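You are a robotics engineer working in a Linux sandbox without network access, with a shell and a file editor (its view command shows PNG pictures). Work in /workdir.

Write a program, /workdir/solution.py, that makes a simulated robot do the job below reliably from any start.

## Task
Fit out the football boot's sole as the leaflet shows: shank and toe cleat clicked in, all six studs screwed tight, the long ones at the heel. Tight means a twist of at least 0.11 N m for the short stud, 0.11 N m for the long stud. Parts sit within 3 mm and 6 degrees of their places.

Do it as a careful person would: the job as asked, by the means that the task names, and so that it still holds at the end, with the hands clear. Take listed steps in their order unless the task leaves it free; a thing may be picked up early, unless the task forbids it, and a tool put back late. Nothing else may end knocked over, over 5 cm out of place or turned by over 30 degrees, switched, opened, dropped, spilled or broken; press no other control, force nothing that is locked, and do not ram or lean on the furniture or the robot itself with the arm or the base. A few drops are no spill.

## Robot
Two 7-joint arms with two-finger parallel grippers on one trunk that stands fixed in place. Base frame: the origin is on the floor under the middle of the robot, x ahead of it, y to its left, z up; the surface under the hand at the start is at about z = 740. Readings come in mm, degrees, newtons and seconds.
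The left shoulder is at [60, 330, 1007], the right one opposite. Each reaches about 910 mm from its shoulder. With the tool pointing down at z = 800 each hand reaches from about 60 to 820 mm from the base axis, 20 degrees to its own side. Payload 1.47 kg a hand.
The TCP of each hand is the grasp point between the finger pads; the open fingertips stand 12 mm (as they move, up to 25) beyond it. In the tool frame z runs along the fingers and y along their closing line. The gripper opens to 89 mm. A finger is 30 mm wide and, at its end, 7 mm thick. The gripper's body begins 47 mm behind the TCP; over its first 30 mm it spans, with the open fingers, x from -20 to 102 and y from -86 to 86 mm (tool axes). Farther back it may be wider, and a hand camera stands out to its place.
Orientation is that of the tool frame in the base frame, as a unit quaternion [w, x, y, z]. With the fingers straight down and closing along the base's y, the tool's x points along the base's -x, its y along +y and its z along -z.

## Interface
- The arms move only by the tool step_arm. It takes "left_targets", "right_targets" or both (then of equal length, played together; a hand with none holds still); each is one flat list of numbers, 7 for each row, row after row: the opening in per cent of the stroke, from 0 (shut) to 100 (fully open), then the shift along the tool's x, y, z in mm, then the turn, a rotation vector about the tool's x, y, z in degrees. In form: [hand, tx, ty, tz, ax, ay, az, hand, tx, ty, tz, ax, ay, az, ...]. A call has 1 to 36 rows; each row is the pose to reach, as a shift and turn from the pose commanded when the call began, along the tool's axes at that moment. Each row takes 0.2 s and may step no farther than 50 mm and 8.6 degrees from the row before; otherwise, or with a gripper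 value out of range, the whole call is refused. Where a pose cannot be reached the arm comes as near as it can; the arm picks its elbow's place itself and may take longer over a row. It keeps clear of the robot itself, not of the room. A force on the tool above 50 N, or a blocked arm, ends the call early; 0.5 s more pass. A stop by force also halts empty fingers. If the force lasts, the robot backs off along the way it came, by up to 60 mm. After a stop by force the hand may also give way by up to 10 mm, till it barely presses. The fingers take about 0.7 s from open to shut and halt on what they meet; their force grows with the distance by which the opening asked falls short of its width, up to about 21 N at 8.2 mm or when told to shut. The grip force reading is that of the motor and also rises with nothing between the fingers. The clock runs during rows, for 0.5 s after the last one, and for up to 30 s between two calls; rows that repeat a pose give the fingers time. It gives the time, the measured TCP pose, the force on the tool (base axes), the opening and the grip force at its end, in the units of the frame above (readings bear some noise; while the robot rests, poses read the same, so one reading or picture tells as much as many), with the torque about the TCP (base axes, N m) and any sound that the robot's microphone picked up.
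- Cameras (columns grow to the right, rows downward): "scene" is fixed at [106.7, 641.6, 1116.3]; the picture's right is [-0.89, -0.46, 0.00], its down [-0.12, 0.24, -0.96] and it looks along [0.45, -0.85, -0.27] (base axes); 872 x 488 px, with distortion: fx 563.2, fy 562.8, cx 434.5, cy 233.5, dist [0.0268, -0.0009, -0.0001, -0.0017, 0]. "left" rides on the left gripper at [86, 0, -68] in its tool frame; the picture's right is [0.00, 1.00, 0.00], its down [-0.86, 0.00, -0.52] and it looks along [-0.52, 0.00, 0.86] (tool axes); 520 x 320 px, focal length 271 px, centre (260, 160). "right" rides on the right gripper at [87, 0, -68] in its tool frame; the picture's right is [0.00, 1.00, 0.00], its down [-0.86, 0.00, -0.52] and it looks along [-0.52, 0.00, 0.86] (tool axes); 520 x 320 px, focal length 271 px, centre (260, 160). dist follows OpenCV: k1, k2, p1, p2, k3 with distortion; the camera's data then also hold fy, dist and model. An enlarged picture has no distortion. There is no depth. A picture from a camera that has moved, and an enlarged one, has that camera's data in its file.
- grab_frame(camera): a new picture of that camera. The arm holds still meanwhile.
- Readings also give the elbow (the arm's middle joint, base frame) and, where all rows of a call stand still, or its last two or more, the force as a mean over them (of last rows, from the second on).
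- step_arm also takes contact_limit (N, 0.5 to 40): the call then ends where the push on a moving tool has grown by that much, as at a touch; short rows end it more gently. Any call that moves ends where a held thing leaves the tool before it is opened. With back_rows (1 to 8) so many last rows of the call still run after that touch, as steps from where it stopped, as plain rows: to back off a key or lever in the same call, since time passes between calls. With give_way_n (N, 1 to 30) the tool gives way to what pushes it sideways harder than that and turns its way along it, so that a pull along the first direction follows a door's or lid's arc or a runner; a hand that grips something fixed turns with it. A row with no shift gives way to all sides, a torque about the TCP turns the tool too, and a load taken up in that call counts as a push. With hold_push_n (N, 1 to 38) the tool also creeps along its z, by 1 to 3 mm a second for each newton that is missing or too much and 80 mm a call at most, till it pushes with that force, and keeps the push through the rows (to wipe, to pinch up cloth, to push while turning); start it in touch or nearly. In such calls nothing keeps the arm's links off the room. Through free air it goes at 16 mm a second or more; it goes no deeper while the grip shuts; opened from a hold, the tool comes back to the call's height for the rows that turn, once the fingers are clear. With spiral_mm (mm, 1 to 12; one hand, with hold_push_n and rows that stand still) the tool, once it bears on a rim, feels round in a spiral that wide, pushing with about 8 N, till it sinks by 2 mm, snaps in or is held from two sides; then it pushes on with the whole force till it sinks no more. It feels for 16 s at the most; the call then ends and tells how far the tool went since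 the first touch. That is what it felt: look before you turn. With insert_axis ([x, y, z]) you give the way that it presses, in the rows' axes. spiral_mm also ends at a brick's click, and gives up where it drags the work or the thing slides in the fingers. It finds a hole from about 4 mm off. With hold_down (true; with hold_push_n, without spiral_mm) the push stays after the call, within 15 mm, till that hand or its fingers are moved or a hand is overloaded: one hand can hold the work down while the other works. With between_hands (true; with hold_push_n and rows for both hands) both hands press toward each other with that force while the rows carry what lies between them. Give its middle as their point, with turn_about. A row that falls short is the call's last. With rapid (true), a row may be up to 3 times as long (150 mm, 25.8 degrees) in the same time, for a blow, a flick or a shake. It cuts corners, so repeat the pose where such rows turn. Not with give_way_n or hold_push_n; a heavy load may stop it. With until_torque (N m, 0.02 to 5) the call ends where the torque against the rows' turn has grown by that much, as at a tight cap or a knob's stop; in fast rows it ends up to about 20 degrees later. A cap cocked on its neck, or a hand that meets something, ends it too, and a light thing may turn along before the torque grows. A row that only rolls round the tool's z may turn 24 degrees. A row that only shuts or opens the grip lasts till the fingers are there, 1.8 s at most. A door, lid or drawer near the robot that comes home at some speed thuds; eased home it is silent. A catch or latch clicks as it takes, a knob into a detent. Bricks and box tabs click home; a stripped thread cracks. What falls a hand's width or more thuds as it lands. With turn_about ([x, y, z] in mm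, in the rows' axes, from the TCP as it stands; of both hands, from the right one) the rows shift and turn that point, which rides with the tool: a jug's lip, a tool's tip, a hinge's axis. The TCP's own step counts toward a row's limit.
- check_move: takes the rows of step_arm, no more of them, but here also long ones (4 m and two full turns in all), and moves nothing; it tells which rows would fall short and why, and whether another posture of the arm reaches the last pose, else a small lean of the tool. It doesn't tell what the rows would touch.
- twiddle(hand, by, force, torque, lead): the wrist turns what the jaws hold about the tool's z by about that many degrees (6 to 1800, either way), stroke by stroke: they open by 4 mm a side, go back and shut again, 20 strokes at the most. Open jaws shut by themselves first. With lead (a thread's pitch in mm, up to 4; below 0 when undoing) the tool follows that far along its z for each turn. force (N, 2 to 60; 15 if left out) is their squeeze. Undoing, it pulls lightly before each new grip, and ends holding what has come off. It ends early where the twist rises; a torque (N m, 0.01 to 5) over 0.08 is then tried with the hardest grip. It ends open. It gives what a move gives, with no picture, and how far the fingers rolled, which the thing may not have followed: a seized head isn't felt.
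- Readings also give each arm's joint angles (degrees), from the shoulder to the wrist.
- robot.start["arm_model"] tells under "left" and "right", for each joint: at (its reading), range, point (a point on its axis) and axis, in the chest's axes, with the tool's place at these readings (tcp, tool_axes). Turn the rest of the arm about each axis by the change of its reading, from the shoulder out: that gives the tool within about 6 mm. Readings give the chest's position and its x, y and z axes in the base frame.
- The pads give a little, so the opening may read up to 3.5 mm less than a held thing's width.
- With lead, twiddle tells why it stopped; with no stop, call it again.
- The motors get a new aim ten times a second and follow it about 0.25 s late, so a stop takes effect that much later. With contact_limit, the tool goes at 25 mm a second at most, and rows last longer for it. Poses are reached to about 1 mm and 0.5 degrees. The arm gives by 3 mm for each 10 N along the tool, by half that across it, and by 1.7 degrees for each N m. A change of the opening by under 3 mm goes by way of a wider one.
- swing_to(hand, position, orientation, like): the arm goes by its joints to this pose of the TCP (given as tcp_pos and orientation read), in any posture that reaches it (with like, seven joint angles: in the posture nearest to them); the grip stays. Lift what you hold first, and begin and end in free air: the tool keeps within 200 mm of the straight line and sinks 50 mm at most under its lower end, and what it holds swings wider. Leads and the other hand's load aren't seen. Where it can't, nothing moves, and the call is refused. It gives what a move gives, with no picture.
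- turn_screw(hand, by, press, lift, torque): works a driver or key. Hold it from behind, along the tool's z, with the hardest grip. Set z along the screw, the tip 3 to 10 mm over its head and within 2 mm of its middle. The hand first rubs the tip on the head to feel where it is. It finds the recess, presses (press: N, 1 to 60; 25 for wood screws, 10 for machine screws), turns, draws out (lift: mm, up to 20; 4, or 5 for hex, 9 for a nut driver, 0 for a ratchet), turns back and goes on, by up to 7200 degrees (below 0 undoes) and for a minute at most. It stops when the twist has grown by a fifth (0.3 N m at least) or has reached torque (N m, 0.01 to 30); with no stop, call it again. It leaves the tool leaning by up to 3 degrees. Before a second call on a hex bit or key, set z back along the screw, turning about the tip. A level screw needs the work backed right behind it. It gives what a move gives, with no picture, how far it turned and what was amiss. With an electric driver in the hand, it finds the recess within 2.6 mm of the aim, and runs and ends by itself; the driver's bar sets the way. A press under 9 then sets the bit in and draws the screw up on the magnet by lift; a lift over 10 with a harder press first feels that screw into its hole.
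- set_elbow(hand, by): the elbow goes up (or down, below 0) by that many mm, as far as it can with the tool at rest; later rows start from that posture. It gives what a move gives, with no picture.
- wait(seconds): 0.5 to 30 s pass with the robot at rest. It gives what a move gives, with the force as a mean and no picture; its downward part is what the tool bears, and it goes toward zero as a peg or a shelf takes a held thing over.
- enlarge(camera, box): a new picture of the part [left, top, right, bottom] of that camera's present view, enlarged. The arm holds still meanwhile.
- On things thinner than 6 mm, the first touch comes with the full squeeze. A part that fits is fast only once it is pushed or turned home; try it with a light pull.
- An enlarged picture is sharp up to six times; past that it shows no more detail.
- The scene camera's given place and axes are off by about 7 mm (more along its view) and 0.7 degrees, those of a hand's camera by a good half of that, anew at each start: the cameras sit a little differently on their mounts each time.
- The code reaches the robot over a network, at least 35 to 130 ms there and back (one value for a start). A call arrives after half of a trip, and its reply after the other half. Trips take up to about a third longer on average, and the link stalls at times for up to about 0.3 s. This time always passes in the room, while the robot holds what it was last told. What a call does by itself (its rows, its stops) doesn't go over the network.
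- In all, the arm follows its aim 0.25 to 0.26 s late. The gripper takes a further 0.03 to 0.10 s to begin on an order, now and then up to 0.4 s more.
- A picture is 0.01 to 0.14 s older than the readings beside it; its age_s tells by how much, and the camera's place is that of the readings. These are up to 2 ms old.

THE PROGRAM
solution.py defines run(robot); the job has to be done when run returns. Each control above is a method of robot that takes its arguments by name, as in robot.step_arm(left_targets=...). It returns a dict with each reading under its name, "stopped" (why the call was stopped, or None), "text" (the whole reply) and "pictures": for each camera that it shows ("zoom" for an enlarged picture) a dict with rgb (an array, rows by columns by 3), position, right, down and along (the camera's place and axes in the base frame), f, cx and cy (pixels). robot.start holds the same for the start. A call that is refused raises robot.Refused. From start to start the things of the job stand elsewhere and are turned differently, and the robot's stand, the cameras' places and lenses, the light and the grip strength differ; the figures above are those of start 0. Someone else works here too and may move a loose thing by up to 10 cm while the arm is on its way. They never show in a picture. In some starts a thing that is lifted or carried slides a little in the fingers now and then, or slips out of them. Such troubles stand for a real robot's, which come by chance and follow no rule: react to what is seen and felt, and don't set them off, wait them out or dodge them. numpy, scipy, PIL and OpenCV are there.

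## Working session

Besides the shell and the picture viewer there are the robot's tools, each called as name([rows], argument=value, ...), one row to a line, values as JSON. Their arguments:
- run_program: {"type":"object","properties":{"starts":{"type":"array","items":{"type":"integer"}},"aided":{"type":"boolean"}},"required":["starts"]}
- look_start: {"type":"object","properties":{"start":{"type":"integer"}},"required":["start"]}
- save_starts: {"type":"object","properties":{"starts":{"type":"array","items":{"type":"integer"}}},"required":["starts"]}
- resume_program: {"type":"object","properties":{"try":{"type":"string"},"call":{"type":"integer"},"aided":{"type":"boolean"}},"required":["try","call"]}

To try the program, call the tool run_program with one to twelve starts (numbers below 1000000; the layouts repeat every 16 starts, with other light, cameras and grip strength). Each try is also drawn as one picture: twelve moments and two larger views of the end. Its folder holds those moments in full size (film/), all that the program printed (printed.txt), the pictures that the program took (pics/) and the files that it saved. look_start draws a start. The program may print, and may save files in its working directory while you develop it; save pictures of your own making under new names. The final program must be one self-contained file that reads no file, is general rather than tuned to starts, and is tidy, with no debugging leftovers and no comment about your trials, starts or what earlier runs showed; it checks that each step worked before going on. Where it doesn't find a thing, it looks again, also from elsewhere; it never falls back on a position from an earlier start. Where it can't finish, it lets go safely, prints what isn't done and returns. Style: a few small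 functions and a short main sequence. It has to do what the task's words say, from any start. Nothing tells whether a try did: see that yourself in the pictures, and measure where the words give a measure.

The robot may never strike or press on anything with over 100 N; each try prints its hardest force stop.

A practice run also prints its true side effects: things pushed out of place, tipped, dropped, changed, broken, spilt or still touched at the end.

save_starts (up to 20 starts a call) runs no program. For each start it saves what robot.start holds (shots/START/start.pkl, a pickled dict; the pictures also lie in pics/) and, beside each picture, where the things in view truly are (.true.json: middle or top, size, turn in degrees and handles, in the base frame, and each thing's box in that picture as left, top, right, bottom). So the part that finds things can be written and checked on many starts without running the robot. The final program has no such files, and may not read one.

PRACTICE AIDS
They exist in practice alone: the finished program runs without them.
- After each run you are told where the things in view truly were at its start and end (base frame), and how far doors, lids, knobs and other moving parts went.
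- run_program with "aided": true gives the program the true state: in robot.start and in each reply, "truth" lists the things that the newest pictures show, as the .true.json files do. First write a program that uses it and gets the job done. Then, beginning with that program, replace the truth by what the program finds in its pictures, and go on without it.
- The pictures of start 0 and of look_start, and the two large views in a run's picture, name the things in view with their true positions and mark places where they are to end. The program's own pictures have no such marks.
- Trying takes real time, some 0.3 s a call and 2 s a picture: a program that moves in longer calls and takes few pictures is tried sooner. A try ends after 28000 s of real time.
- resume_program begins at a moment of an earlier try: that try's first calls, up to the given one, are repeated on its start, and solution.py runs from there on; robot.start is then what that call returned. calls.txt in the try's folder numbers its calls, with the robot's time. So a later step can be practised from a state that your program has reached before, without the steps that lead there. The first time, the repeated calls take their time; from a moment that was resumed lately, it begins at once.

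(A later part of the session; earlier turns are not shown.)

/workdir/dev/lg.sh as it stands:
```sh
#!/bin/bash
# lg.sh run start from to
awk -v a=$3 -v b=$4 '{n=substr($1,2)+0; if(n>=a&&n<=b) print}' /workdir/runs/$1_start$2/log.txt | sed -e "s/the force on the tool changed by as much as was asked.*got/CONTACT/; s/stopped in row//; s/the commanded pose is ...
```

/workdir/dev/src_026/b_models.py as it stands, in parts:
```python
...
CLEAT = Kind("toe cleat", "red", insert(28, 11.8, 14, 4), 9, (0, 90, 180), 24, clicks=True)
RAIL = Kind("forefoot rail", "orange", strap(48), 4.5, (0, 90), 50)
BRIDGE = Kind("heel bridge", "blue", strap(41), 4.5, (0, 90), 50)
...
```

```bash
cd /workdir; n=$(grep "FORCED" runs/027_start220/log.txt | tail -1 | cut -c2-4); dev/lg.sh 027 220 $n $((n+250)) 200 | grep -v "on sole\|\[468.[0-9] 2[89]\|hunt True" | sed 's/forefoot //g' | head -48
```

```text
[492 832s] left {} [520.9, 49.7, 944.5] F [0.4, 0.6, -0.3] gap 33.5 ['heard: thud']
[492 832s] FORCED DROP rail [520.9 49.7 944.5]
[492 832s] carry FAILED: forced drop
[501 844s] identify [549.6 67.4 748.1] -> rail 0.47/0 [561.3 39.8 744.6] y119 t0 | true [562, 40, 749] y-62 t14 2s
[501 844s] plan rail at [561.3 39.8 744.6] y119 t0 left cost 8.4 tilt 49->49 roll [ 44. 77. -61.]->[ 43. 83. -55.] side 15 depth -1.9 w 0.0/0 to [600.5 32. 744.6] y119 t0 6s
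[502 854s] left {} [661.8, 140.4, 957.9] F [0.2, 0.4, 0.2] gap 0.0 ['left hand out of reach, approached as far as the arm can: row 8 (row 8: the arm is stretched; short by 4.0 mm and 2.0 degrees)']
[504 857s] left {} [656.4, 149.5, 960.3] F [0.8, 0, 0.2] gap 0.0 ['left hand out of reach, approached as far as the arm can: row 2 (row 2: the arm is stretched; short by 4.0 mm and 3.0 degrees)']
[505 858s] approach FAILED: the left arm fell short
[510 867s] plan rail at [561.3 39.8 744.6] y119 t0 right cost 9.5 tilt 59->59 roll [-59. 77. 96.]->[-56. 82. 90.] side 17 depth -1.5 w 0.0/0 to [600.5 32. 744.6] y119 t0 5s
[516 886s] identify ['rail'] [561.3 39.8 744.6] -> none best 0.39 | true [562, 40, 749] y-62 t14 1s
[519 891s] identify [561.3 39.8 744.6] -> rail 0.57/1 [561.6 38.6 744.6] y120 t0 | true [562, 40, 749] y-62 t14 1s
[519 891s] plan rail at [561.6 38.6 744.6] y120 t0 right cost 9.4 tilt 59->59 roll [-58. 77. 96.]->[-56. 82. 90.] side 17 depth -1.5 w 0.0/0 to [600.8 30.8 744.6] y120 t0 7s
[526 911s] right {'contact_limit': 3} [571.6, 30.3, 778.3] F [-0.1, 1, 0.6] gap 0.2 [" 11 (right hand): CONTACT"]
[526 911s] lowered, off [-0.4 0.4 4.8]
[529 916s] identify ['rail'] [600.8 30.8 744.6] -> none best 0.33 | true [562, 40, 749] y-62 t14 1s
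[530 918s] right {} [654.4, 16.6, 937.8] F [1.3, 0.3, -0.5] gap 0.2 ['right hand out of reach, approached as far as the arm can: row 4 (row 4: the arm is stretched; short by 23.0 mm and 0.0 degrees)']
[532 921s] right {} [651.9, 17, 954.2] F [-0.2, -0.3, -0.6] gap 0.2 ['right hand out of reach, approached as far as the arm can: row 2 (row 2: the arm is stretched; short by 7.0 mm and 0.0 degrees)']
[537 930s] identify ['rail'] [600.8 30.8 744.6] -> none best 0.23 | true [562, 40, 749] y-62 t14 1s
[540 937s] identify ['rail'] [600.8 30.8 744.6] -> none best 0.20 | true [562, 40, 749] y-62 t14 1s
[548 950s] identify ['rail'] [573.7 14.9 748.1] -> none best 0.50 | true [562, 40, 749] y-62 t14 1s
[555 961s] identify [576.1 15.8 748.1] -> rail 0.55/0 [560.8 38. 744.6] y120 t0 | true [562, 40, 749] y-62 t14 1s
[555 961s] plan rail at [560.8 38. 744.6] y120 t0 left cost 10.2 tilt 41->41 roll [ 34. 80. -63.]->[ 33. 89. -57.] side 15 depth -2.2 w 0.0/0 to [600.1 30.2 744.6] y120 t0 6s
[558 979s] left {} [630.2, 115.2, 959.7] F [-0.6, -0.5, -0.1] gap 0.0 ['left hand out of reach, approached as far as the arm can: row 17 (row 17: the arm is stretched; short by 13.0 mm and 3.0 degrees
[560 982s] left {} [627.4, 105.7, 960.1] F [0, -0.7, -0.1] gap 0.0 ['left hand out of reach, approached as far as the arm can: row 3 (row 3: the arm is stretched; short by 8.0 mm and 1.0 degrees)']
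[561 983s] approach FAILED: the left arm fell short
[566 992s] plan rail at [560.8 38. 744.6] y120 t0 right cost 19.5 tilt 54->54 roll [-50. 80. 97.]->[-49. 87. 91.] side 17 depth -1.7 w 0.0/0 to [600.1 30.2 744.6] y120 t0 7s
[572 1014s] identify ['rail'] [560.8 38. 744.6] -> none best 0.51 | true [562, 40, 749] y-62 t14 0s
[575 1020s] identify [560.8 38. 744.6] -> rail 0.57/1 [561.8 38.5 744.6] y119 t0 | true [562, 40, 749] y-62 t14 1s
[575 1020s] plan rail at [561.8 38.5 744.6] y119 t0 right cost 7.1 tilt 49->49 roll [-59. 61. 57.]->[-55. 66. 52.] side 15 depth -1.9 w 0.0/0 to [601. 30.7 744.6] y119 t0 7s
[578 1032s] identify ['rail'] [561.8 38.5 744.6] -> none best 0.41 | true [562, 40, 749] y-62 t14 0s
[581 1037s] identify [561.8 38.5 744.6] -> rail 0.57/2 [561.3 38. 744.6] y120 t0 | true [562, 40, 749] y-62 t14 1s
[581 1037s] plan rail at [561.3 38. 744.6] y120 t0 right cost 7.1 tilt 49->49 roll [-59. 61. 57.]->[-55. 66. 52.] side 15 depth -1.9 w 0.0/0 to [600.6 30.2 744.6] y120 t0 6s
[588 1056s] right {'contact_limit': 3} [577.3, 33.3, 775.7] F [-0.2, -1.4, 1.3] gap 0.0 [" 12 (right hand): CONTACT"]
[588 1056s] lowered, off [-0.3 1.4 4.5]
[591 1061s] identify ['rail'] [600.6 30.2 744.6] -> none best 0.19 | true [562, 40, 749] y-62 t14 0s
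[594 1066s] identify ['rail'] [600.6 30.2 744.6] -> none best 0.27 | true [562, 40, 749] y-62 t14 1s
[596 1070s] identify ['rail'] [600.6 30.2 744.6] -> none best 0.21 | true [562, 40, 749] y-62 t14 1s
[599 1077s] identify ['rail'] [600.6 30.2 744.6] -> none best 0.22 | true [562, 40, 749] y-62 t14 0s
[607 1090s] identify ['rail'] [573.8 15.6 748.1] -> none best 0.51 | true [562, 40, 749] y-62 t14 1s
[614 1101s] identify [575.7 15.5 748.1] -> rail 0.56/0 [561.3 37.4 744.6] y120 t0 | true [562, 40, 749] y-62 t14 1s
[614 1101s] plan rail at [561.3 37.4 744.6] y120 t0 right cost 10.1 tilt 49->49 roll [-59. 61. 57.]->[-55. 66. 52.] side 15 depth -1.9 w 0.0/0 to [600.5 29.6 744.6] y120 t0 7s
[617 1112s] identify ['rail'] [561.3 37.4 744.6] -> none best 0.42 | true [562, 40, 749] y-62 t14 1s
[620 1117s] identify [561.3 37.4 744.6] -> rail 0.58/1 [561.6 38.4 744.6] y119 t0 | true [562, 40, 749] y-62 t14 0s
[620 1117s] plan rail at [561.6 38.4 744.6] y119 t0 left cost 10.4 tilt 49->49 roll [ 40. 84. -107.]->[ 40. 92. -101.] side 17 depth -1.9 w 0.0/0 to [600.8 30.6 744.6] y119 t0 7s
[626 1138s] identify ['rail'] [561.6 38.4 744.6] -> none best 0.61 | true [562, 40, 749] y-62 t14 0s
[629 1144s] identify [561.6 38.4 744.6] -> rail 0.55/2 [561.7 39.1 744.6] y119 t0 | true [562, 40, 749] y-62 t14 0s
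[629 1144s] plan rail at [561.7 39.1 744.6] y119 t0 left cost 10.4 tilt 49->49 roll [ 40. 84. -107.]->[ 40. 92. -101.] side 17 depth -1.9 w 0.0/0 to [600.9 31.3 744.6] y119 t0 8s
[636 1165s] left {'contact_limit': 3} [569.6, 43.5, 780.5] F [0.3, 0.6, 1.4] gap 0.0 [" 11 (left hand): CONTACT"]
```

```bash
cd /workdir/dev && ls src && wc -l src/*.py && cat build.sh
```

```text
a_geometry.py
b_models.py
c_view.py
d_arm.py
e_boot.py
f_bench.py
g_plan.py
h_hands.py
  168 src/a_geometry.py
  116 src/b_models.py
  144 src/c_view.py
  217 src/d_arm.py
   82 src/e_boot.py
  191 src/f_bench.py
  184 src/g_plan.py
  287 src/h_hands.py
 1389 total
#!/bin/bash
# build.sh [dev [extra.py]]
cd /workdir/dev
python3 - "$@" <<'P'
import glob,sys
s='\n\n\n'.join(open(f).read().strip('\n') for f in sorted(glob.glob('src/*.py')))+'\n'
if len(sys.argv)>1: s+=open('dev_suffix.py').read()
for f in sys.argv[2:]: s+=open(f).read()
open('../solution.py','w').write(s); compile(s,'solution','exec'); print(len(s.split('\n')),'lines')
P
```

```bash
cd /workdir/dev && cat src/a_*.py src/b_*.py src/c_*.py
```

```text
"""Fit out a football boot's sole: shank, toe cleat, two rails, heel bridge and six studs.

Lengths are in mm and angles in degrees. A pose is a 4 x 4 matrix in the base frame.
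"""
import itertools
import re
from contextlib import suppress
from dataclasses import dataclass
from functools import lru_cache
from operator import itemgetter

import cv2
import numpy as np
from scipy.ndimage import map_coordinates
from scipy.optimize import least_squares, minimize
from scipy.spatial import ConvexHull
from scipy.spatial.transform import Rotation

X, Y, Z = np.eye(3)
first = itemgetter(0)


class Failed(Exception):
    """A step did not work."""


# ---------------------------------------------------------------- poses

def turn(vector):
    pose = np.eye(4)
    pose[:3, :3] = Rotation.from_rotvec(vector, degrees=True).as_matrix()
    return pose


def shift(vector):
    pose = np.eye(4)
    pose[:3, 3] = vector
    return pose


def place(pose):
    return pose[:3, 3]


def rotvec(pose):
    return Rotation.from_matrix(pose[:3, :3]).as_rotvec(degrees=True)


def inverse(pose):
    return np.linalg.inv(pose)


def apply(pose, points):
    return np.asarray(points) @ pose[:3, :3].T + pose[:3, 3]


def nudged(pose, change):
    """The pose shifted by change[:3] and turned about its origin by change[3:], in base axes."""
    return shift(place(pose) + change[:3]) @ turn(change[3:]) @ shift(-place(pose)) @ pose


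def norm(vector):
    return np.linalg.norm(vector, axis=-1)


def heading(vector):
    return np.degrees(np.arctan2(vector[1], vector[0]))


def wrapped(angle):
    return (angle + 180) % 360 - 180


def tilt_of(axis):
    return np.degrees(np.arctan2(norm(axis[:2]), axis[2]))


def near(pose, other, distance, angle):
    return norm(place(pose) - place(other)) < distance and norm(rotvec(inverse(pose) @ other)) < angle


def pointing_down(yaw):
    return turn(Z * yaw) @ turn(Y * 180)


def lean_and_yaw(tool):
    """Splits a tool's orientation so that it equals turn(lean) @ pointing_down(yaw)."""
    axis = np.cross(-Z, tool[:3, 2])
    lean = axis / max(norm(axis), 1e-9) * tilt_of(-tool[:3, 2])
    return lean, heading(-(turn(-lean) @ tool)[:3, 0])


# ---------------------------------------------------------------- shapes

def ring(radius, z, half=(0, 0), sides=24):
    """The corners of a level polygon; with half, of a rectangle with rounded corners."""
    angles = (np.arange(sides) + (0.5 if sides > 6 else 0)) * 2 * np.pi / sides
    rim = np.c_[np.cos(angles), np.sin(angles)]
    return np.c_[rim * radius + np.sign(rim) * half, np.full(sides, z)]


def prism(radius, low, high, half=(0, 0), sides=24):
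    return np.vstack([ring(radius, low, half, sides), ring(radius, high, half, sides)])


def box(x, y, z):
    return np.array(list(itertools.product(x, y, z)), float)


def faces(corners):
    """The planes that bound the convex body with these corners."""
    return np.unique(ConvexHull(corners).equations.round(5), axis=0)


def column(corners, yaw=0):
    """The planes of an upright column that holds these corners. Heights over its top count double."""
    normals = np.vstack([apply(turn(Z * (yaw + 11.25)), ring(1, 0, sides=16)), 2 * Z])
    return np.c_[normals, -(corners @ normals.T).max(0)]


def outside(planes, points):
    """How far each point is out of a convex body (below 0 inside it)."""
    return (points @ planes[:, :-1].T + planes[:, -1]).max(-1)


def crosses(planes, points, eye):
    """Whether the line from each point to the eye passes through a convex body."""
    before = points @ planes[:, :3].T + planes[:, 3]
    closing = before - (planes[:, :3] @ eye + planes[:, 3]) + 1e-12
    enter = np.where(closing > 0, before / closing, 0).max(-1, initial=0)
    leave = np.where(closing < 0, before / closing, 1).min(-1, initial=1)
    return enter < leave


def edge_samples(corners):
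    """Rows of point, tangent, the two faces' normals and length, along a convex body's edges."""
    hull = ConvexHull(corners)
    for face, others in enumerate(hull.neighbors):
        for other in others[others > face]:
            normals = hull.equations[[face, other], :3]
            start, end = corners[np.intersect1d(*hull.simplices[[face, other]])]
            length = norm(end - start)
            count = int(np.ceil(length / 2))
            if normals[0] @ normals[1] < 0.9999 and length > 0.2:
                for share in (np.arange(count) + 0.5) / count:
                    yield [*(start + (end - start) * share), *(end - start) / length, *normals.ravel(), length / count]


class Solid:
    """Convex pieces whose edges can be matched in a picture."""

    def __init__(self, *pieces):
        self.corners = np.vstack(pieces)
        self.planes = [faces(piece) for piece in pieces]
        samples = np.array([row for piece in pieces for row in edge_samples(piece)])
        self.points, self.tangents, self.normal_a, self.normal_b, self.lengths = np.split(samples, [3, 6, 9, 12], 1)
        self.sharp = (self.normal_a * self.normal_b).sum(1) < 0.75

    def edges_seen_from(self, eye, covers=()):
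        """Points, tangents and lengths of the outlines and creases that nothing hides."""
        rays = eye - self.points
        front_a, front_b = (rays * self.normal_a).sum(1) > 0, (rays * self.normal_b).sum(1) > 0
        seen = np.flatnonzero((front_a != front_b) | (self.sharp & front_a))
        for planes in [*self.planes, *covers]:
            seen = seen[~crosses(planes + [0, 0, 0, 0.1], self.points[seen], eye)]
        return self.points[seen], self.tangents[seen], self.lengths[seen, 0]


# ---------------------------------------------------------------- the parts

class Kind:
    """A sort of part. Its origin is the point to grip, with x along it and z up as it is fitted.

    It can rest at any of the tilts; let go at safe_tilt, it comes to lie so that it can be fitted.
    """

    def __init__(self, name, colour, pieces, grip_height, tilts, safe_tilt, screws=False, clicks=False):
        self.name, self.colour, self.grip_height = name, colour, grip_height
        self.tilts, self.safe_tilt = tilts, safe_tilt
        self.screws, self.clicks, self.period = screws, clicks, 60 if screws else 180
        pieces = [piece - Z * grip_height for piece in pieces]
        self.corners = np.vstack(pieces)
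        self.radius = norm(self.corners).max()
        self.marks = [piece for piece in pieces if np.ptp(piece[:, 2]) < 0.1]
        # A stud lies, and is gripped, where its hexagon shows corners.
        self.solid = Solid(*[apply(turn(Z * 30 * screws), piece) for piece in pieces])

    def resting(self, spot, yaw, tilt):
        """The pose in which it lies on this spot, rolled about its x by tilt."""
        roll = turn(X * tilt)
        return shift(spot - Z * apply(roll, self.corners)[:, 2].min()) @ turn(Z * yaw) @ roll


def strap(spacing):
    holes = [prism(6.2, 7.3, 7.35) + X * side * spacing / 2 for side in (-1, 1)]
    return [prism(10.5, 0, 7.3, (spacing / 2 + 0.1, 0)), *holes]


def insert(length, width, height, stripe):
    half = length / 2 - 3.5, width / 2 - 3.5
    return [np.vstack([prism(3.5, 0, height - 1.1, half), ring(2.4, height, half)]),
            box((4 - length / 2, length / 2 - 4), (-stripe / 2, stripe / 2), (height, height + 0.05))]


def stud(height, base):
    thread = [prism(2.3, z, z + 1.8, sides=12) for z in (0, 1.85, 3.7)]
    return [*thread, prism(9.7, 5.5, 13.4, sides=6), np.vstack([ring(base, 13.4), ring(5.3, height)])]


SHANK = Kind("shank", "charcoal", insert(44, 15.6, 12, 8), 8.5, (0, 90, 180), 35, clicks=True)
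CLEAT = Kind("toe cleat", "red", insert(28, 11.8, 14, 4), 9, (0, 90, 180), 24, clicks=True)
RAIL = Kind("forefoot rail", "orange", strap(48), 4.5, (0, 90), 50)
BRIDGE = Kind("heel bridge", "blue", strap(41), 4.5, (0, 90), 50)
SHORT_STUD = Kind("short stud", "silver", stud(18.9, 8.3), 9.5, (0, 39, 90, 117, 180), 41, screws=True)
LONG_STUD = Kind("long stud", "black", stud(22.8, 7.8), 9.5, (0, 39, 90, 104.5, 180), 41, screws=True)
KINDS = [SHANK, CLEAT, RAIL, BRIDGE, SHORT_STUD, LONG_STUD]
PITCH = 0.8
TIGHT = 0.15
LEAST_TURN = 1700


# ---------------------------------------------------------------- the boot on its stand
# Its origin is on the table under the middle of the four forefoot posts, with y towards the heel.

TABLE = 740
SOLE = 133
POSTS = np.array([[-24.5, -24], [24.5, -24], [-24.5, 24], [24.5, 24], [-18.7, 107], [22.3, 107]]) @ [X, Y] + Z * 136
STUD_SET, STUD_HOME = 139.6, 135.3
OUTLINE = np.array([[-2, -76], [20, -69], [36, -48], [46, -10], [47, 20], [37, 120], [25, 143], [2, 151],
                    [-21, 143], [-33, 120], [-45, 15], [-45, -10], [-39, -48], [-24, -69]])
BOOT = np.array([[x, y, z] for x, y in OUTLINE for z in (0, SOLE)])
STAND = box((-48, 52), (-84, 166), (0, 8))
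RACK = box((-70, 14), (-284, -124), (0, 16))
RACK_HOLES = box((-52, -4), (-250, -204, -158), (16,))
SCREWS = np.vstack([box((-28,), (-273, -135), (19,)), box((-34, 38), (-70, 152), (11,))])
SUPPORTS = [STAND, RACK, *[box((-4, 4), (-4, 4), (-16, -6)) + hole for hole in RACK_HOLES], BOOT]
FIXTURES = [STAND, RACK, BOOT, *[prism(6, -136, 4, sides=8) + post for post in POSTS],
            *[prism(5, -11, 1, sides=8) + screw for screw in SCREWS]]
LEAFLET = np.vstack([box((0, 250), (-210, 210), (0,)), box((193,), (-210, 210), (265,))])

# What the leaflet shows, in its order: each part with the place of its underside and its turn.
STEPS = [(SHANK, [1.85, 63, SOLE], 90), (CLEAT, [-2.1, -56.1, SOLE], 0),
         (RAIL, [24.5, 0, SOLE], 90), (RAIL, [-24.5, 0, SOLE], 90), (BRIDGE, [1.8, 107, SOLE], 0),
         *[(SHORT_STUD, [x, y, STUD_HOME], 0) for x, y, _ in POSTS[:4]],
         *[(LONG_STUD, [x, y, STUD_HOME], 0) for x, y, _ in POSTS[4:]]]


# ---------------------------------------------------------------- the gripper, in its tool frame

STROKE = 89
CAMERA_MOUNT = shift([86.5, 0, -68]) @ turn(Y * -31.13) @ turn(Z * 90)
HOUSING = [((-20, 20), (-52, 52), (-77, -47)), ((-37, 37), (-52, 52), (-150, -77)),
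           ((-62, -20), (-25, 25), (-115, -70)), ((65, 102), (-20, 20), (-95, -52)),
           ((37, 75), (-15, 15), (-140, -85)), ((-45, 45), (-45, 45), (-280, -150))]


def fingertip(gap):
    """How far the fingers reach beyond the TCP at this opening."""
    return np.sqrt(55 ** 2 - (gap / 2 - 9) ** 2) - 29.9


def fingers(gap):
    """The ranges in x, y and z of the boxes that make up both fingers."""
    tip = fingertip(gap)
    return [((-width, width), (side * (gap / 2 + inner), side * (gap / 2 + outer)), (tip - high, tip - low))
            for side in (-1, 1)
            for width, inner, outer, low, high in ((15, 0, 7, 0, 50), (7.5, 7, 13.5, 7.5, 60), (15, 0, 42, 48, 100))]


def skin(boxes, step):
    """Points all over the faces of these boxes."""
    points = []
    for ranges in boxes:
        grid = box(*[np.linspace(low, high, int(abs(high - low) / step) + 2) for low, high in ranges])
        points.append(grid[np.isclose(grid[:, :, None], ranges).any((1, 2))])
    return np.vstack(points)


@lru_cache
def gripper_skin(width, opening):
    """Columns of x, y, z and 1 all over the fingers at both gaps, and over the housing with room to spare."""
    boxes = fingers(width) + fingers(opening)
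    points = np.vstack([skin(boxes[0::3] + boxes[1::3], 6), skin(boxes[2::3], 15), skin(np.add(HOUSING, (-5, 5)), 20)])
    return np.vstack([points.T, np.ones(len(points))])
# ---------------------------------------------------------------- pictures

class View:
    """A hand camera's picture, with the tool's pose and the camera's mount at that moment."""

    def __init__(self, picture, tool, mount, gap):
        self.rgb, self.tool, self.mount = picture["rgb"], tool, mount
        self.focal, self.centre = picture["f"], np.array([picture["cx"], picture["cy"]])
        self.fingers = [apply(tool, box(*ranges)) for ranges in fingers(gap)]
        self.covers = [faces(corners) for corners in self.fingers]
        self.light = cv2.GaussianBlur(np.log(self.rgb.astype(np.float32) + 8), (0, 0), 1.0)
        self.tint = self.light[..., [0, 2]] - self.light[..., [1]]
        self.fields = {}

    @property
    def camera(self):
        return self.tool @ self.mount

    def pixels(self, points):
        local = apply(inverse(self.camera), points)
        return self.centre + self.focal * local[..., :2] / np.maximum(local[..., 2:], 1)

    def on_level(self, pixels, z):
        """Where the rays through these pixels meet the level z."""
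        camera = self.camera
        rays = (np.asarray(pixels) - self.centre) / self.focal @ camera[:3, :2].T + camera[:3, 2]
        return place(camera) + rays * (z - camera[2, 3]) / np.minimum(rays[..., 2:], -1e-3)

    def pixels_per_mm(self, point):
        return self.focal / apply(inverse(self.camera), point)[2]

    def sample(self, image, points):
        """An image's values where these points appear; 0 for those out of view."""
        columns, rows = np.moveaxis(self.pixels(points), -1, 0)
        return map_coordinates(image, [rows, columns], order=0)

    def silhouette(self, bodies):
        mask = np.zeros(self.rgb.shape[:2], np.uint8)
        for corners in bodies:
            cv2.fillConvexPoly(mask, cv2.convexHull(self.pixels(corners).round().astype(np.int32)), 1)
        return mask > 0

    def slopes(self):
        """Per pixel and colour, the gradient as a complex number, with changes of tint stressed."""
        light = self.light + 1.5 * (self.light - self.light.mean(2, keepdims=True))
        return np.gradient(light, axis=1) + 1j * np.gradient(light, axis=0)

    def edge_field(self, blur):
        """Per pixel, the direction of the sharp edge nearby as a doubled angle, and its strength up to about 1."""
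        if not self.fields:
            slopes = self.slopes()
            steep = norm(slopes) / np.sqrt(3)
            sharp = np.maximum(steep - norm(smoothed(slopes, 2.5)) / np.sqrt(3), 0).astype(np.float32)
            crest = sharp ** 2 / (cv2.dilate(sharp, np.ones((3, 3))) ** 2 + 0.008 ** 2)
            self.fields[0] = (crest * (slopes ** 2).mean(2) / (steep ** 2 + 1e-9)).astype(np.complex64)
        blur = round(max(blur, 0.75) * 4) / 4
        if blur not in self.fields:
            field = smoothed(self.fields[0], blur) * np.float32(np.hypot(1, blur / 0.65))
            self.fields[blur] = 1.2 * field / np.sqrt(abs(field) ** 2 + 0.5)
        return self.fields[blur]

    def colours(self, table_tint):
        """Masks of the pixels that have each colour, judged against the table's own tint."""
        red, blue = np.moveaxis(self.tint - table_tint, -1, 0)
        shade = np.percentile(self.light.mean(2), 75) - self.light.mean(2)
        grey = (abs(red + 0.03) < 0.17) & (abs(blue - 0.08) < 0.2)
        return {"table": (np.hypot(red, blue) < 0.045) & (shade < 0.9), "silver": grey & (shade < 0.85),
                "charcoal": grey & (shade > 0.4), "black": grey & (shade > 0.85),
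                "orange": (red > 0.22) & (blue < -0.2), "red": (red > 0.3) & (blue > -0.15),
                "blue": (red < -0.22) & (blue > 0.36)}

    def knots(self, allowed, least):
        """The pixels round which edges run in all directions, as they do on a small part, clearest first."""
        slopes = self.slopes()
        squares = slopes ** 2 / np.sqrt(abs(slopes) ** 2 + 0.04 ** 2).mean(2, keepdims=True) ** 2
        strength = cv2.GaussianBlur(abs(squares).mean(2), (0, 0), 5.5) - abs(smoothed(squares.mean(2), 5.5))
        rows, columns = np.nonzero((strength == cv2.dilate(strength, np.ones((11, 11)))) & (strength > least) & allowed)
        return np.c_[columns, rows][np.argsort(-strength[rows, columns])]


def share(mask, size):
    """Per pixel, how much of the square round it lies in the mask."""
    return cv2.blur(mask.astype(np.float32), (size, size))


def smoothed(field, blur):
    return cv2.GaussianBlur(field.real, (0, 0), blur) + 1j * cv2.GaussianBlur(field.imag, (0, 0), blur)


def visible_edges(solid, pose, view):
    return solid.edges_seen_from(apply(inverse(pose), place(view.camera)), [planes @ pose for planes in view.covers])


def template(edges, pose, view):
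    """The edges' pixels, and weights that sum the edge field there to a score from 0 to 1."""
    points, tangents, lengths = edges
    pixels = view.pixels(apply(pose, points))
    along = (view.pixels(apply(pose, points + tangents)) - pixels) @ [1, 1j]
    weights = -np.conj(along ** 2) / (abs(along) + 1e-9) * lengths
    return pixels, weights / (abs(weights).sum() + 40 * view.pixels_per_mm(place(pose)))


def search(solid, poses, view, offsets):
    """Score and pose of the best match among these offsets, for each of these poses."""
    field = view.edge_field(0.6 * view.pixels_per_mm(place(poses[0])))
    height, width = field.shape
    field = np.pad(field, ((height, height), (width, width))).ravel()
    for pose in poses:
        pixels, weights = template(visible_edges(solid, pose, view), pose, view)
        moves = view.pixels(place(pose) + offsets) - view.pixels(place(pose))
        starts, steps = (np.rint(array).astype(int) @ [1, 3 * width] for array in (pixels + [width, height], moves))
        scores = (field.take(starts + steps[:, None], mode="clip") @ weights.astype(np.complex64)).real
        yield scores.max(), shift(offsets[scores.argmax()]) @ pose


def refine(solid, pose, view, freedoms):
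    """Score and pose of the best match nearby; each freedom is one step of shift and turn."""
    for blur in (0.55, 0.25):
        edges = visible_edges(solid, pose, view)
        field = view.edge_field(blur * view.pixels_per_mm(place(pose)))

        def misfit(amounts):
            pixels, weights = template(edges, nudged(pose, amounts @ freedoms), view)
            return -(map_coordinates(field, pixels.T[::-1], order=1) @ weights).real

        simplex = np.vstack([np.zeros(len(freedoms)), np.eye(len(freedoms)) * blur * 1.5])
        best = minimize(misfit, simplex[0], method="Nelder-Mead",
                        options={"initial_simplex": simplex, "xatol": 0.03, "fatol": 2e-3})
        pose = nudged(pose, best.x @ freedoms)
    return -best.fun, pose


def best_fit(solid, poses, view, offsets, freedoms):
    """Score and pose of the best match near any of these poses."""
    found = sorted(search(solid, poses, view, offsets), key=first, reverse=True)
    return max((refine(solid, pose, view, freedoms) for _, pose in found[:4]), key=first)


def grid(span, across=X, along=Y):
    """Offsets up to span in the plane of two directions, 1 mm apart."""
    steps = box(range(-span, span + 1), range(-span, span + 1), (0,))
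    return steps[norm(steps) <= span, :2] @ [across, along]
```

```bash
cd /workdir/dev && cat src/d_*.py src/e_*.py
```

```text
# ---------------------------------------------------------------- the arms

CRUISE = TABLE + 220
HOVER = 60
REACH = 649
GIVE = np.array([0.15, 0.15, 0.3])


def backed(tool, height):
    """The tool's pose raised by this height, without a shift along the line on which the fingers shut."""
    way = Z - tool[2, 1] * tool[:3, 1]
    return shift(way * height / way[2]) @ tool


def at_height(tool, z):
    return backed(tool, z - tool[2, 3])


class Arm:
    """One arm with its gripper and its camera."""

    def __init__(self, robot, side):
        self.robot, self.side, self.sign = robot, side, 1 if side == "left" else -1
        self.shoulder = np.array([60, 330 * self.sign, 1007])
        self.mount, self.table_tint, self.opening = CAMERA_MOUNT, None, STROKE
        self.parking = shift([486, 529 * self.sign, 1050]) @ pointing_down(205 * self.sign)
        self.other, self.last_grasp, self.missed = None, None, []
        self.clicked, self.pops = False, []
        self.read(robot.start)

    def read(self, reply):
        """Takes in the readings and sounds, and tells why the call stopped, if it did."""
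        self.reply, self.gap = reply, reply[f"{self.side}_finger_gap"]
        self.tool = self.aimed = shift(reply[f"{self.side}_tcp_pos"])
        self.tool[:3, :3] = Rotation.from_quat(np.roll(reply[f"{self.side}_orientation"], -1)).as_matrix()
        self.clicked = (self.clicked or self.heard("snap")) and not self.heard("pop")
        if self.heard("pop"):
            self.pops.append(place(self.tool))
        return reply["stopped"]

    def call(self, control, **arguments):
        try:
            return getattr(self.robot, control)(**arguments)
        except self.robot.Refused as refusal:
            raise Failed(f"{control} was refused: {refusal}") from refusal

    def bearing(self, point):
        return heading(point - self.shoulder)

    def wrist(self, tool):
        """Where the forearm ends at this pose of the tool, from the shoulder."""
        point = place(tool) - 247 * tool[:3, 2] - self.shoulder
        across = point - (point @ tool[:3, 2]) * tool[:3, 2]
        return point - 76 * across / norm(across)

    def forearm(self, tool):
        """About how the forearm's axes stand at this pose, with the elbow up. Its x points to the wrist."""
        wrist = self.wrist(tool)
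        droop = np.degrees(np.arccos(min((wrist @ wrist + 351 ** 2 - 298 ** 2) / (2 * 351 * norm(wrist)), 1))) + 13
        return (turn(Z * heading(wrist)) @ turn(Y * (tilt_of(wrist) - 90 + droop)))[:3, :3]

    def wrist_angles(self, tool):
        """About how the last three joints stand at this pose."""
        x, y, z = tool[:3, :3].T
        hand = self.forearm(tool).T @ np.array([z, -y, x]).T
        twist, roll = np.arctan2(-hand[1, 0], -hand[2, 0]), np.arctan2(-hand[0, 1], hand[0, 2])
        return np.degrees([twist, np.arccos(hand[0, 0]), roll])

    def clears(self, bodies, tool):
        """Whether the forearm, and the wrist's motor that stands out from it, keep off these bodies at this pose."""
        along, z = self.forearm(tool)[:, 0], tool[:3, 2]
        axle = np.cross(z, along) / norm(np.cross(z, along))
        wrist = place(tool) - 247 * z - 76 * np.cross(axle, z)
        points = [wrist, wrist + 70 * axle, wrist - 70 * axle, wrist - 100 * along, wrist - 200 * along]
        return all(outside(planes, np.array(points)).min() > 70 for planes in bodies)

    def strain(self, tool):
        """What it costs to hold this pose: more when stretched, folded, tilted, twisted or across; inf out of reach."""
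        poses = [shift(Z * rise) @ tool for rise in (0, HOVER, max(CRUISE - tool[2, 3], HOVER))]
        wrists = np.array([self.wrist(pose) for pose in poses])
        stretches, from_other = norm(wrists), norm((wrists[0] + self.shoulder - self.other.shoulder)[:2])
        if max(stretches[:2]) > REACH - 5 or min(stretches) < 150 or from_other < 290:
            return np.inf
        twists, bends, rolls = abs(np.array([self.wrist_angles(pose) for pose in poses[::2]])).T
        if twists.max() > 130 or bends.min() < 14 or rolls.max() > 160:
            return np.inf
        excess = [max(stretches) + 50 - REACH, 260 - min(stretches), twists.max() - 70, 28 - bends.min(),
                  rolls.max() - 100, rolls.max(), tilt_of(-tool[:3, 2]), -self.sign * tool[1, 3]]
        return ((np.maximum(excess, 0) / [15, 40, 25, 5, 25, 500, 15, 150]).sum()
                + 6 * sum(near(at_height(tool, pose[2, 3]), pose, 50, 15) for pose in self.missed))

    def within_reach(self, tool):
        """The pose, drawn in on the level if the arm would not reach it."""
        wrist = self.wrist(tool)
        return shift(-wrist * [1, 1, 0] * max(norm(wrist) + 5 - REACH, 0) * REACH / norm(wrist[:2]) ** 2) @ tool

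    def path_to(self, goal, step):
        """Poses on the straight way to the goal, turning the way that the wrist's range allows."""
        (lean, yaw), (last_lean, last_yaw) = lean_and_yaw(self.aimed), lean_and_yaw(goal)
        start, way, swing = place(self.aimed), place(goal) - place(self.aimed), wrapped(last_yaw - yaw)
        if abs(swing) > 20:
            twist, _, roll = self.wrist_angles(goal)
            joints = self.sign * np.array(self.reply[f"{self.side}_joint angles"])
            allowed = twist + roll - joints[4] - joints[6] + self.bearing(place(goal)) - self.bearing(start)
            swing = allowed + wrapped(swing - allowed)
        count = int(max(norm(way) / step, (abs(swing) + norm(last_lean - lean)) / 8)) + 1
        return [shift(start + way * part) @ turn(lean + (last_lean - lean) * part) @ pointing_down(yaw + swing * part)
                for part in np.arange(1, count + 1) / count]

    def follow(self, poses, **options):
        """Plays these poses as one call, and tells why it stopped, if it did."""
        rows = [[100 * self.opening / STROKE, *place(step), *rotvec(step)] for step in inverse(self.aimed) @ poses]
        stopped = self.read(self.call("step_arm", **{f"{self.side}_targets": np.ravel(rows).tolist()}, **options))
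        if not (stopped or options) and near(self.tool, poses[-1], 6, 3):
            self.aimed = poses[-1]
        return stopped

    def play(self, path):
        """Follows a path of any length, and tells whether the arm got to its end."""
        path = [self.within_reach(pose) for pose in path]
        for start in range(0, len(path), 20):
            leg = path[start:start + 20]
            if self.follow(leg + leg[-1:]):
                raise Failed(f"the {self.side} arm was stopped: {self.reply['stopped']}")
            if not near(self.tool, leg[-1], 6, 3):
                self.follow([self.aimed] * 4)
                self.aimed = self.tool
                break
        return near(self.tool, path[-1], 6, 3)

    def go(self, goal, step=45):
        if not any(self.play(self.path_to(goal, step)) for _ in range(2)):
            self.missed.append(goal)
            raise Failed(f"the {self.side} arm fell short")

    def settle(self, goal):
        """Goes to the goal, and takes the mean of a few arrivals' scatter out of the aim."""
        self.go(goal, 20)
        for count in (1.2, 2.2, 3.2):
            error = np.r_[place(self.tool) - place(goal), rotvec(self.tool @ inverse(goal))]
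            self.aimed = nudged(goal, error / count)
            self.go(goal)

    def feel(self, goal, force, step):
        """Creeps towards the goal, and tells whether something stopped it."""
        return self.follow(self.path_to(goal, step) + [goal], contact_limit=force)

    def rise(self, height, step=45):
        if height > 2:
            self.go(backed(self.aimed, height), step)

    def travel(self, goal, opening):
        """Goes to the goal over the top of everything on the table, with the other arm out of the way."""
        if goal is not self.parking:
            self.other.park()
        far = not near(self.tool, goal, 20, 15)
        self.rise(far * (CRUISE - self.aimed[2, 3]))
        self.opening = min(opening, STROKE)
        if far and goal[2, 3] < CRUISE:
            self.go(at_height(goal, CRUISE))
        self.go(goal)

    @property
    def parked(self):
        return near(self.tool, self.parking, 20, 15)

    def park(self):
        """Takes the arm aside, into a posture with all joints far from their ends."""
        if self.parked:
            return
        with suppress(Failed):
            self.travel(self.parking, self.opening)
        if self.tool[2, 3] > CRUISE - 25:
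            orientation = np.roll(Rotation.from_matrix(self.parking[:3, :3]).as_quat(), 1)
            with suppress(Failed):
                self.read(self.call("swing_to", hand=self.side, position=place(self.parking).tolist(),
                                    orientation=orientation.tolist(), like=[-25, 0, 0, 100, 0, 80, 0]))

    def grip(self, opening):
        self.opening = min(opening, STROKE)
        self.follow([self.aimed] * 3)

    def holds_something(self):
        return self.opening == 0 and self.gap > 4

    def heard(self, sound):
        return bool(re.search(f"heard:.*{sound}", self.reply["text"]))

    def picture(self):
        return View(self.call("grab_frame", camera=self.side)["pictures"][self.side], self.tool, self.mount, self.gap)

    def close_up(self, points):
        """An enlarged picture of the room that these points span."""
        wide = View(self.robot.start["pictures"][self.side], self.tool, self.mount, self.gap)
        pixels = np.clip(wide.pixels(points), 0, wide.rgb.shape[1::-1])
        if np.ptp(pixels, axis=0).min() < 12:
            raise Failed("the place is out of the camera's view")
        edges = [round(float(edge)) for edge in (*pixels.min(0), *pixels.max(0))]
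        reply = self.call("enlarge", camera=self.side, box=edges)
        return View(reply["pictures"]["zoom"], self.tool, self.mount, self.gap)

    def close_up_round(self, point, radius):
        return self.close_up(point + ring(max(radius, 30), 0) @ (self.tool @ self.mount)[:3, :3].T)

    def aim(self, target, roll, distance, lean=0):
        """Brings the camera to this distance from the target, leaning outwards as far as it must to get there."""
        bearing = self.bearing(target)
        sight = place(CAMERA_MOUNT) + distance * apply(turn(Y * -27), Z)
        for angle in range(lean, 45, 4):
            tool = turn(Z * bearing) @ turn(Y * -angle) @ pointing_down(180 + self.sign * roll)
            tool = shift(target - apply(tool, sight)) @ tool
            tool[2, 3] = max(tool[2, 3], CRUISE)
            if 170 < norm(self.wrist(tool)) < REACH - 20:
                return self.travel(tool, STROKE)
        raise Failed("that view is out of reach")


# ---------------------------------------------------------------- finding the boot, and how the cameras sit

def brass_spots(view, level):
    """The middles, in pixels, of the brass patches that are the size of a post at this level."""
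    light = view.light.mean(2)
    red, blue = np.moveaxis(view.tint - np.median(view.tint[light >= np.percentile(light, 85)], axis=0), -1, 0)
    brass = ((blue < -0.3) & (red > -0.05) & (red < 0.5)).astype(np.uint8)
    brass = cv2.morphologyEx(brass, cv2.MORPH_CLOSE, np.ones((3, 3)))
    for contour in cv2.findContours(brass, cv2.RETR_EXTERNAL, cv2.CHAIN_APPROX_NONE)[0]:
        moments = cv2.moments(cv2.convexHull(contour))
        if moments["m00"] > 12 and contour.min() > 0 and (contour < np.subtract(light.shape[::-1], 1)).all():
            middle = np.array([moments["m10"], moments["m01"]]) / moments["m00"]
            if 50 < (moments["m00"] + len(contour)) / view.pixels_per_mm(view.on_level(middle, level)) ** 2 < 280:
                yield middle


def match_posts(view):
    """The boot's rough pose, the posts seen and their pixels; None unless five or more show."""
    level = TABLE + POSTS[0, 2]
    pixels = np.array(list(brass_spots(view, level))).reshape(-1, 2)
    spots, matches = view.on_level(pixels, level), []
    for (toe, heel), (front, back) in itertools.product(itertools.permutations(spots, 2), POSTS[[[0, 5], [1, 4]], :]):
        if abs(norm(heel - toe) / norm(back - front) - 1) < 0.12:
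            yaw = heading(heel - toe) - heading(back - front)
            boot = shift((toe + heel) / 2) @ turn(Z * yaw) @ shift(-(front + back) / 2)
            gaps = norm(apply(boot, POSTS)[:, None] - spots)
            seen = gaps.min(1) < 10
            if seen.sum() >= 5:
                matches.append((np.minimum(gaps.min(1), 10).sum(), boot, POSTS[seen], pixels[gaps.argmin(1)[seen]]))
    return min(matches, key=first)[1:] if matches else None


def find_boot(arms):
    for (x, y), arm in itertools.product([(520, 0), (620, 0), (420, 0), (520, 200), (520, -200)], arms):
        with suppress(Failed):
            arm.aim(np.array([x, y, TABLE + SOLE]), -60, 300)
            match = match_posts(arm.picture())
            if match:
                return match[0]
    raise Failed("the boot was not found")


def sightings_of_posts(arm, boot):
    """Views of the posts from five sides, each with the posts and their pixels."""
    middle, sightings = apply(boot, POSTS[[0, 5]].mean(0)), []
    for roll, lean in ((-130, 0), (-70, 25), (0, 0), (50, 0), (110, 25), (25, 15), (-40, 10), (-100, 10)):
        with suppress(Failed):
            arm.aim(middle, roll, 200, lean)
            view = arm.close_up(apply(boot, box((-48, 48), (-48, 130), (SOLE,))))
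            match = match_posts(view)
            if match:
                sightings.append((view, *match[1:]))
        if len(sightings) == 5:
            break
    if len(sightings) < 3:
        raise Failed(f"the {arm.side} camera could not be calibrated")
    return sightings


def calibrate(arms, rough):
    """Fits the boot's pose and both cameras' mounts to the posts, and returns the boot's pose."""
    sightings = [sightings_of_posts(arm, rough) for arm in arms]
    spread = np.array([4, 4, 7, 0.4, 0.4, 0.4] * 2 + [50, 50, 0.12, 20])

    def boot_for(changes):
        return shift(changes[12:15]) @ rough @ turn(Z * changes[15])

    def misfits(changes):
        errors = [0.15 * changes / spread]
        for arm, seen, change in zip(arms, sightings, changes[:12].reshape(2, 6)):
            arm.mount = CAMERA_MOUNT @ shift(change[:3]) @ turn(change[3:])
            for view, posts, pixels in seen:
                view.mount, posts = arm.mount, apply(boot_for(changes), posts)
                errors.append((view.pixels(posts) - pixels).ravel() / view.pixels_per_mm(posts[0]))
        return np.concatenate(errors)

    best = least_squares(misfits, np.zeros(16), loss="soft_l1", f_scale=0.25).x
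    if np.median(abs(misfits(best))) > 0.6:
        raise Failed("the views of the boot disagree")
    return boot_for(best)
```

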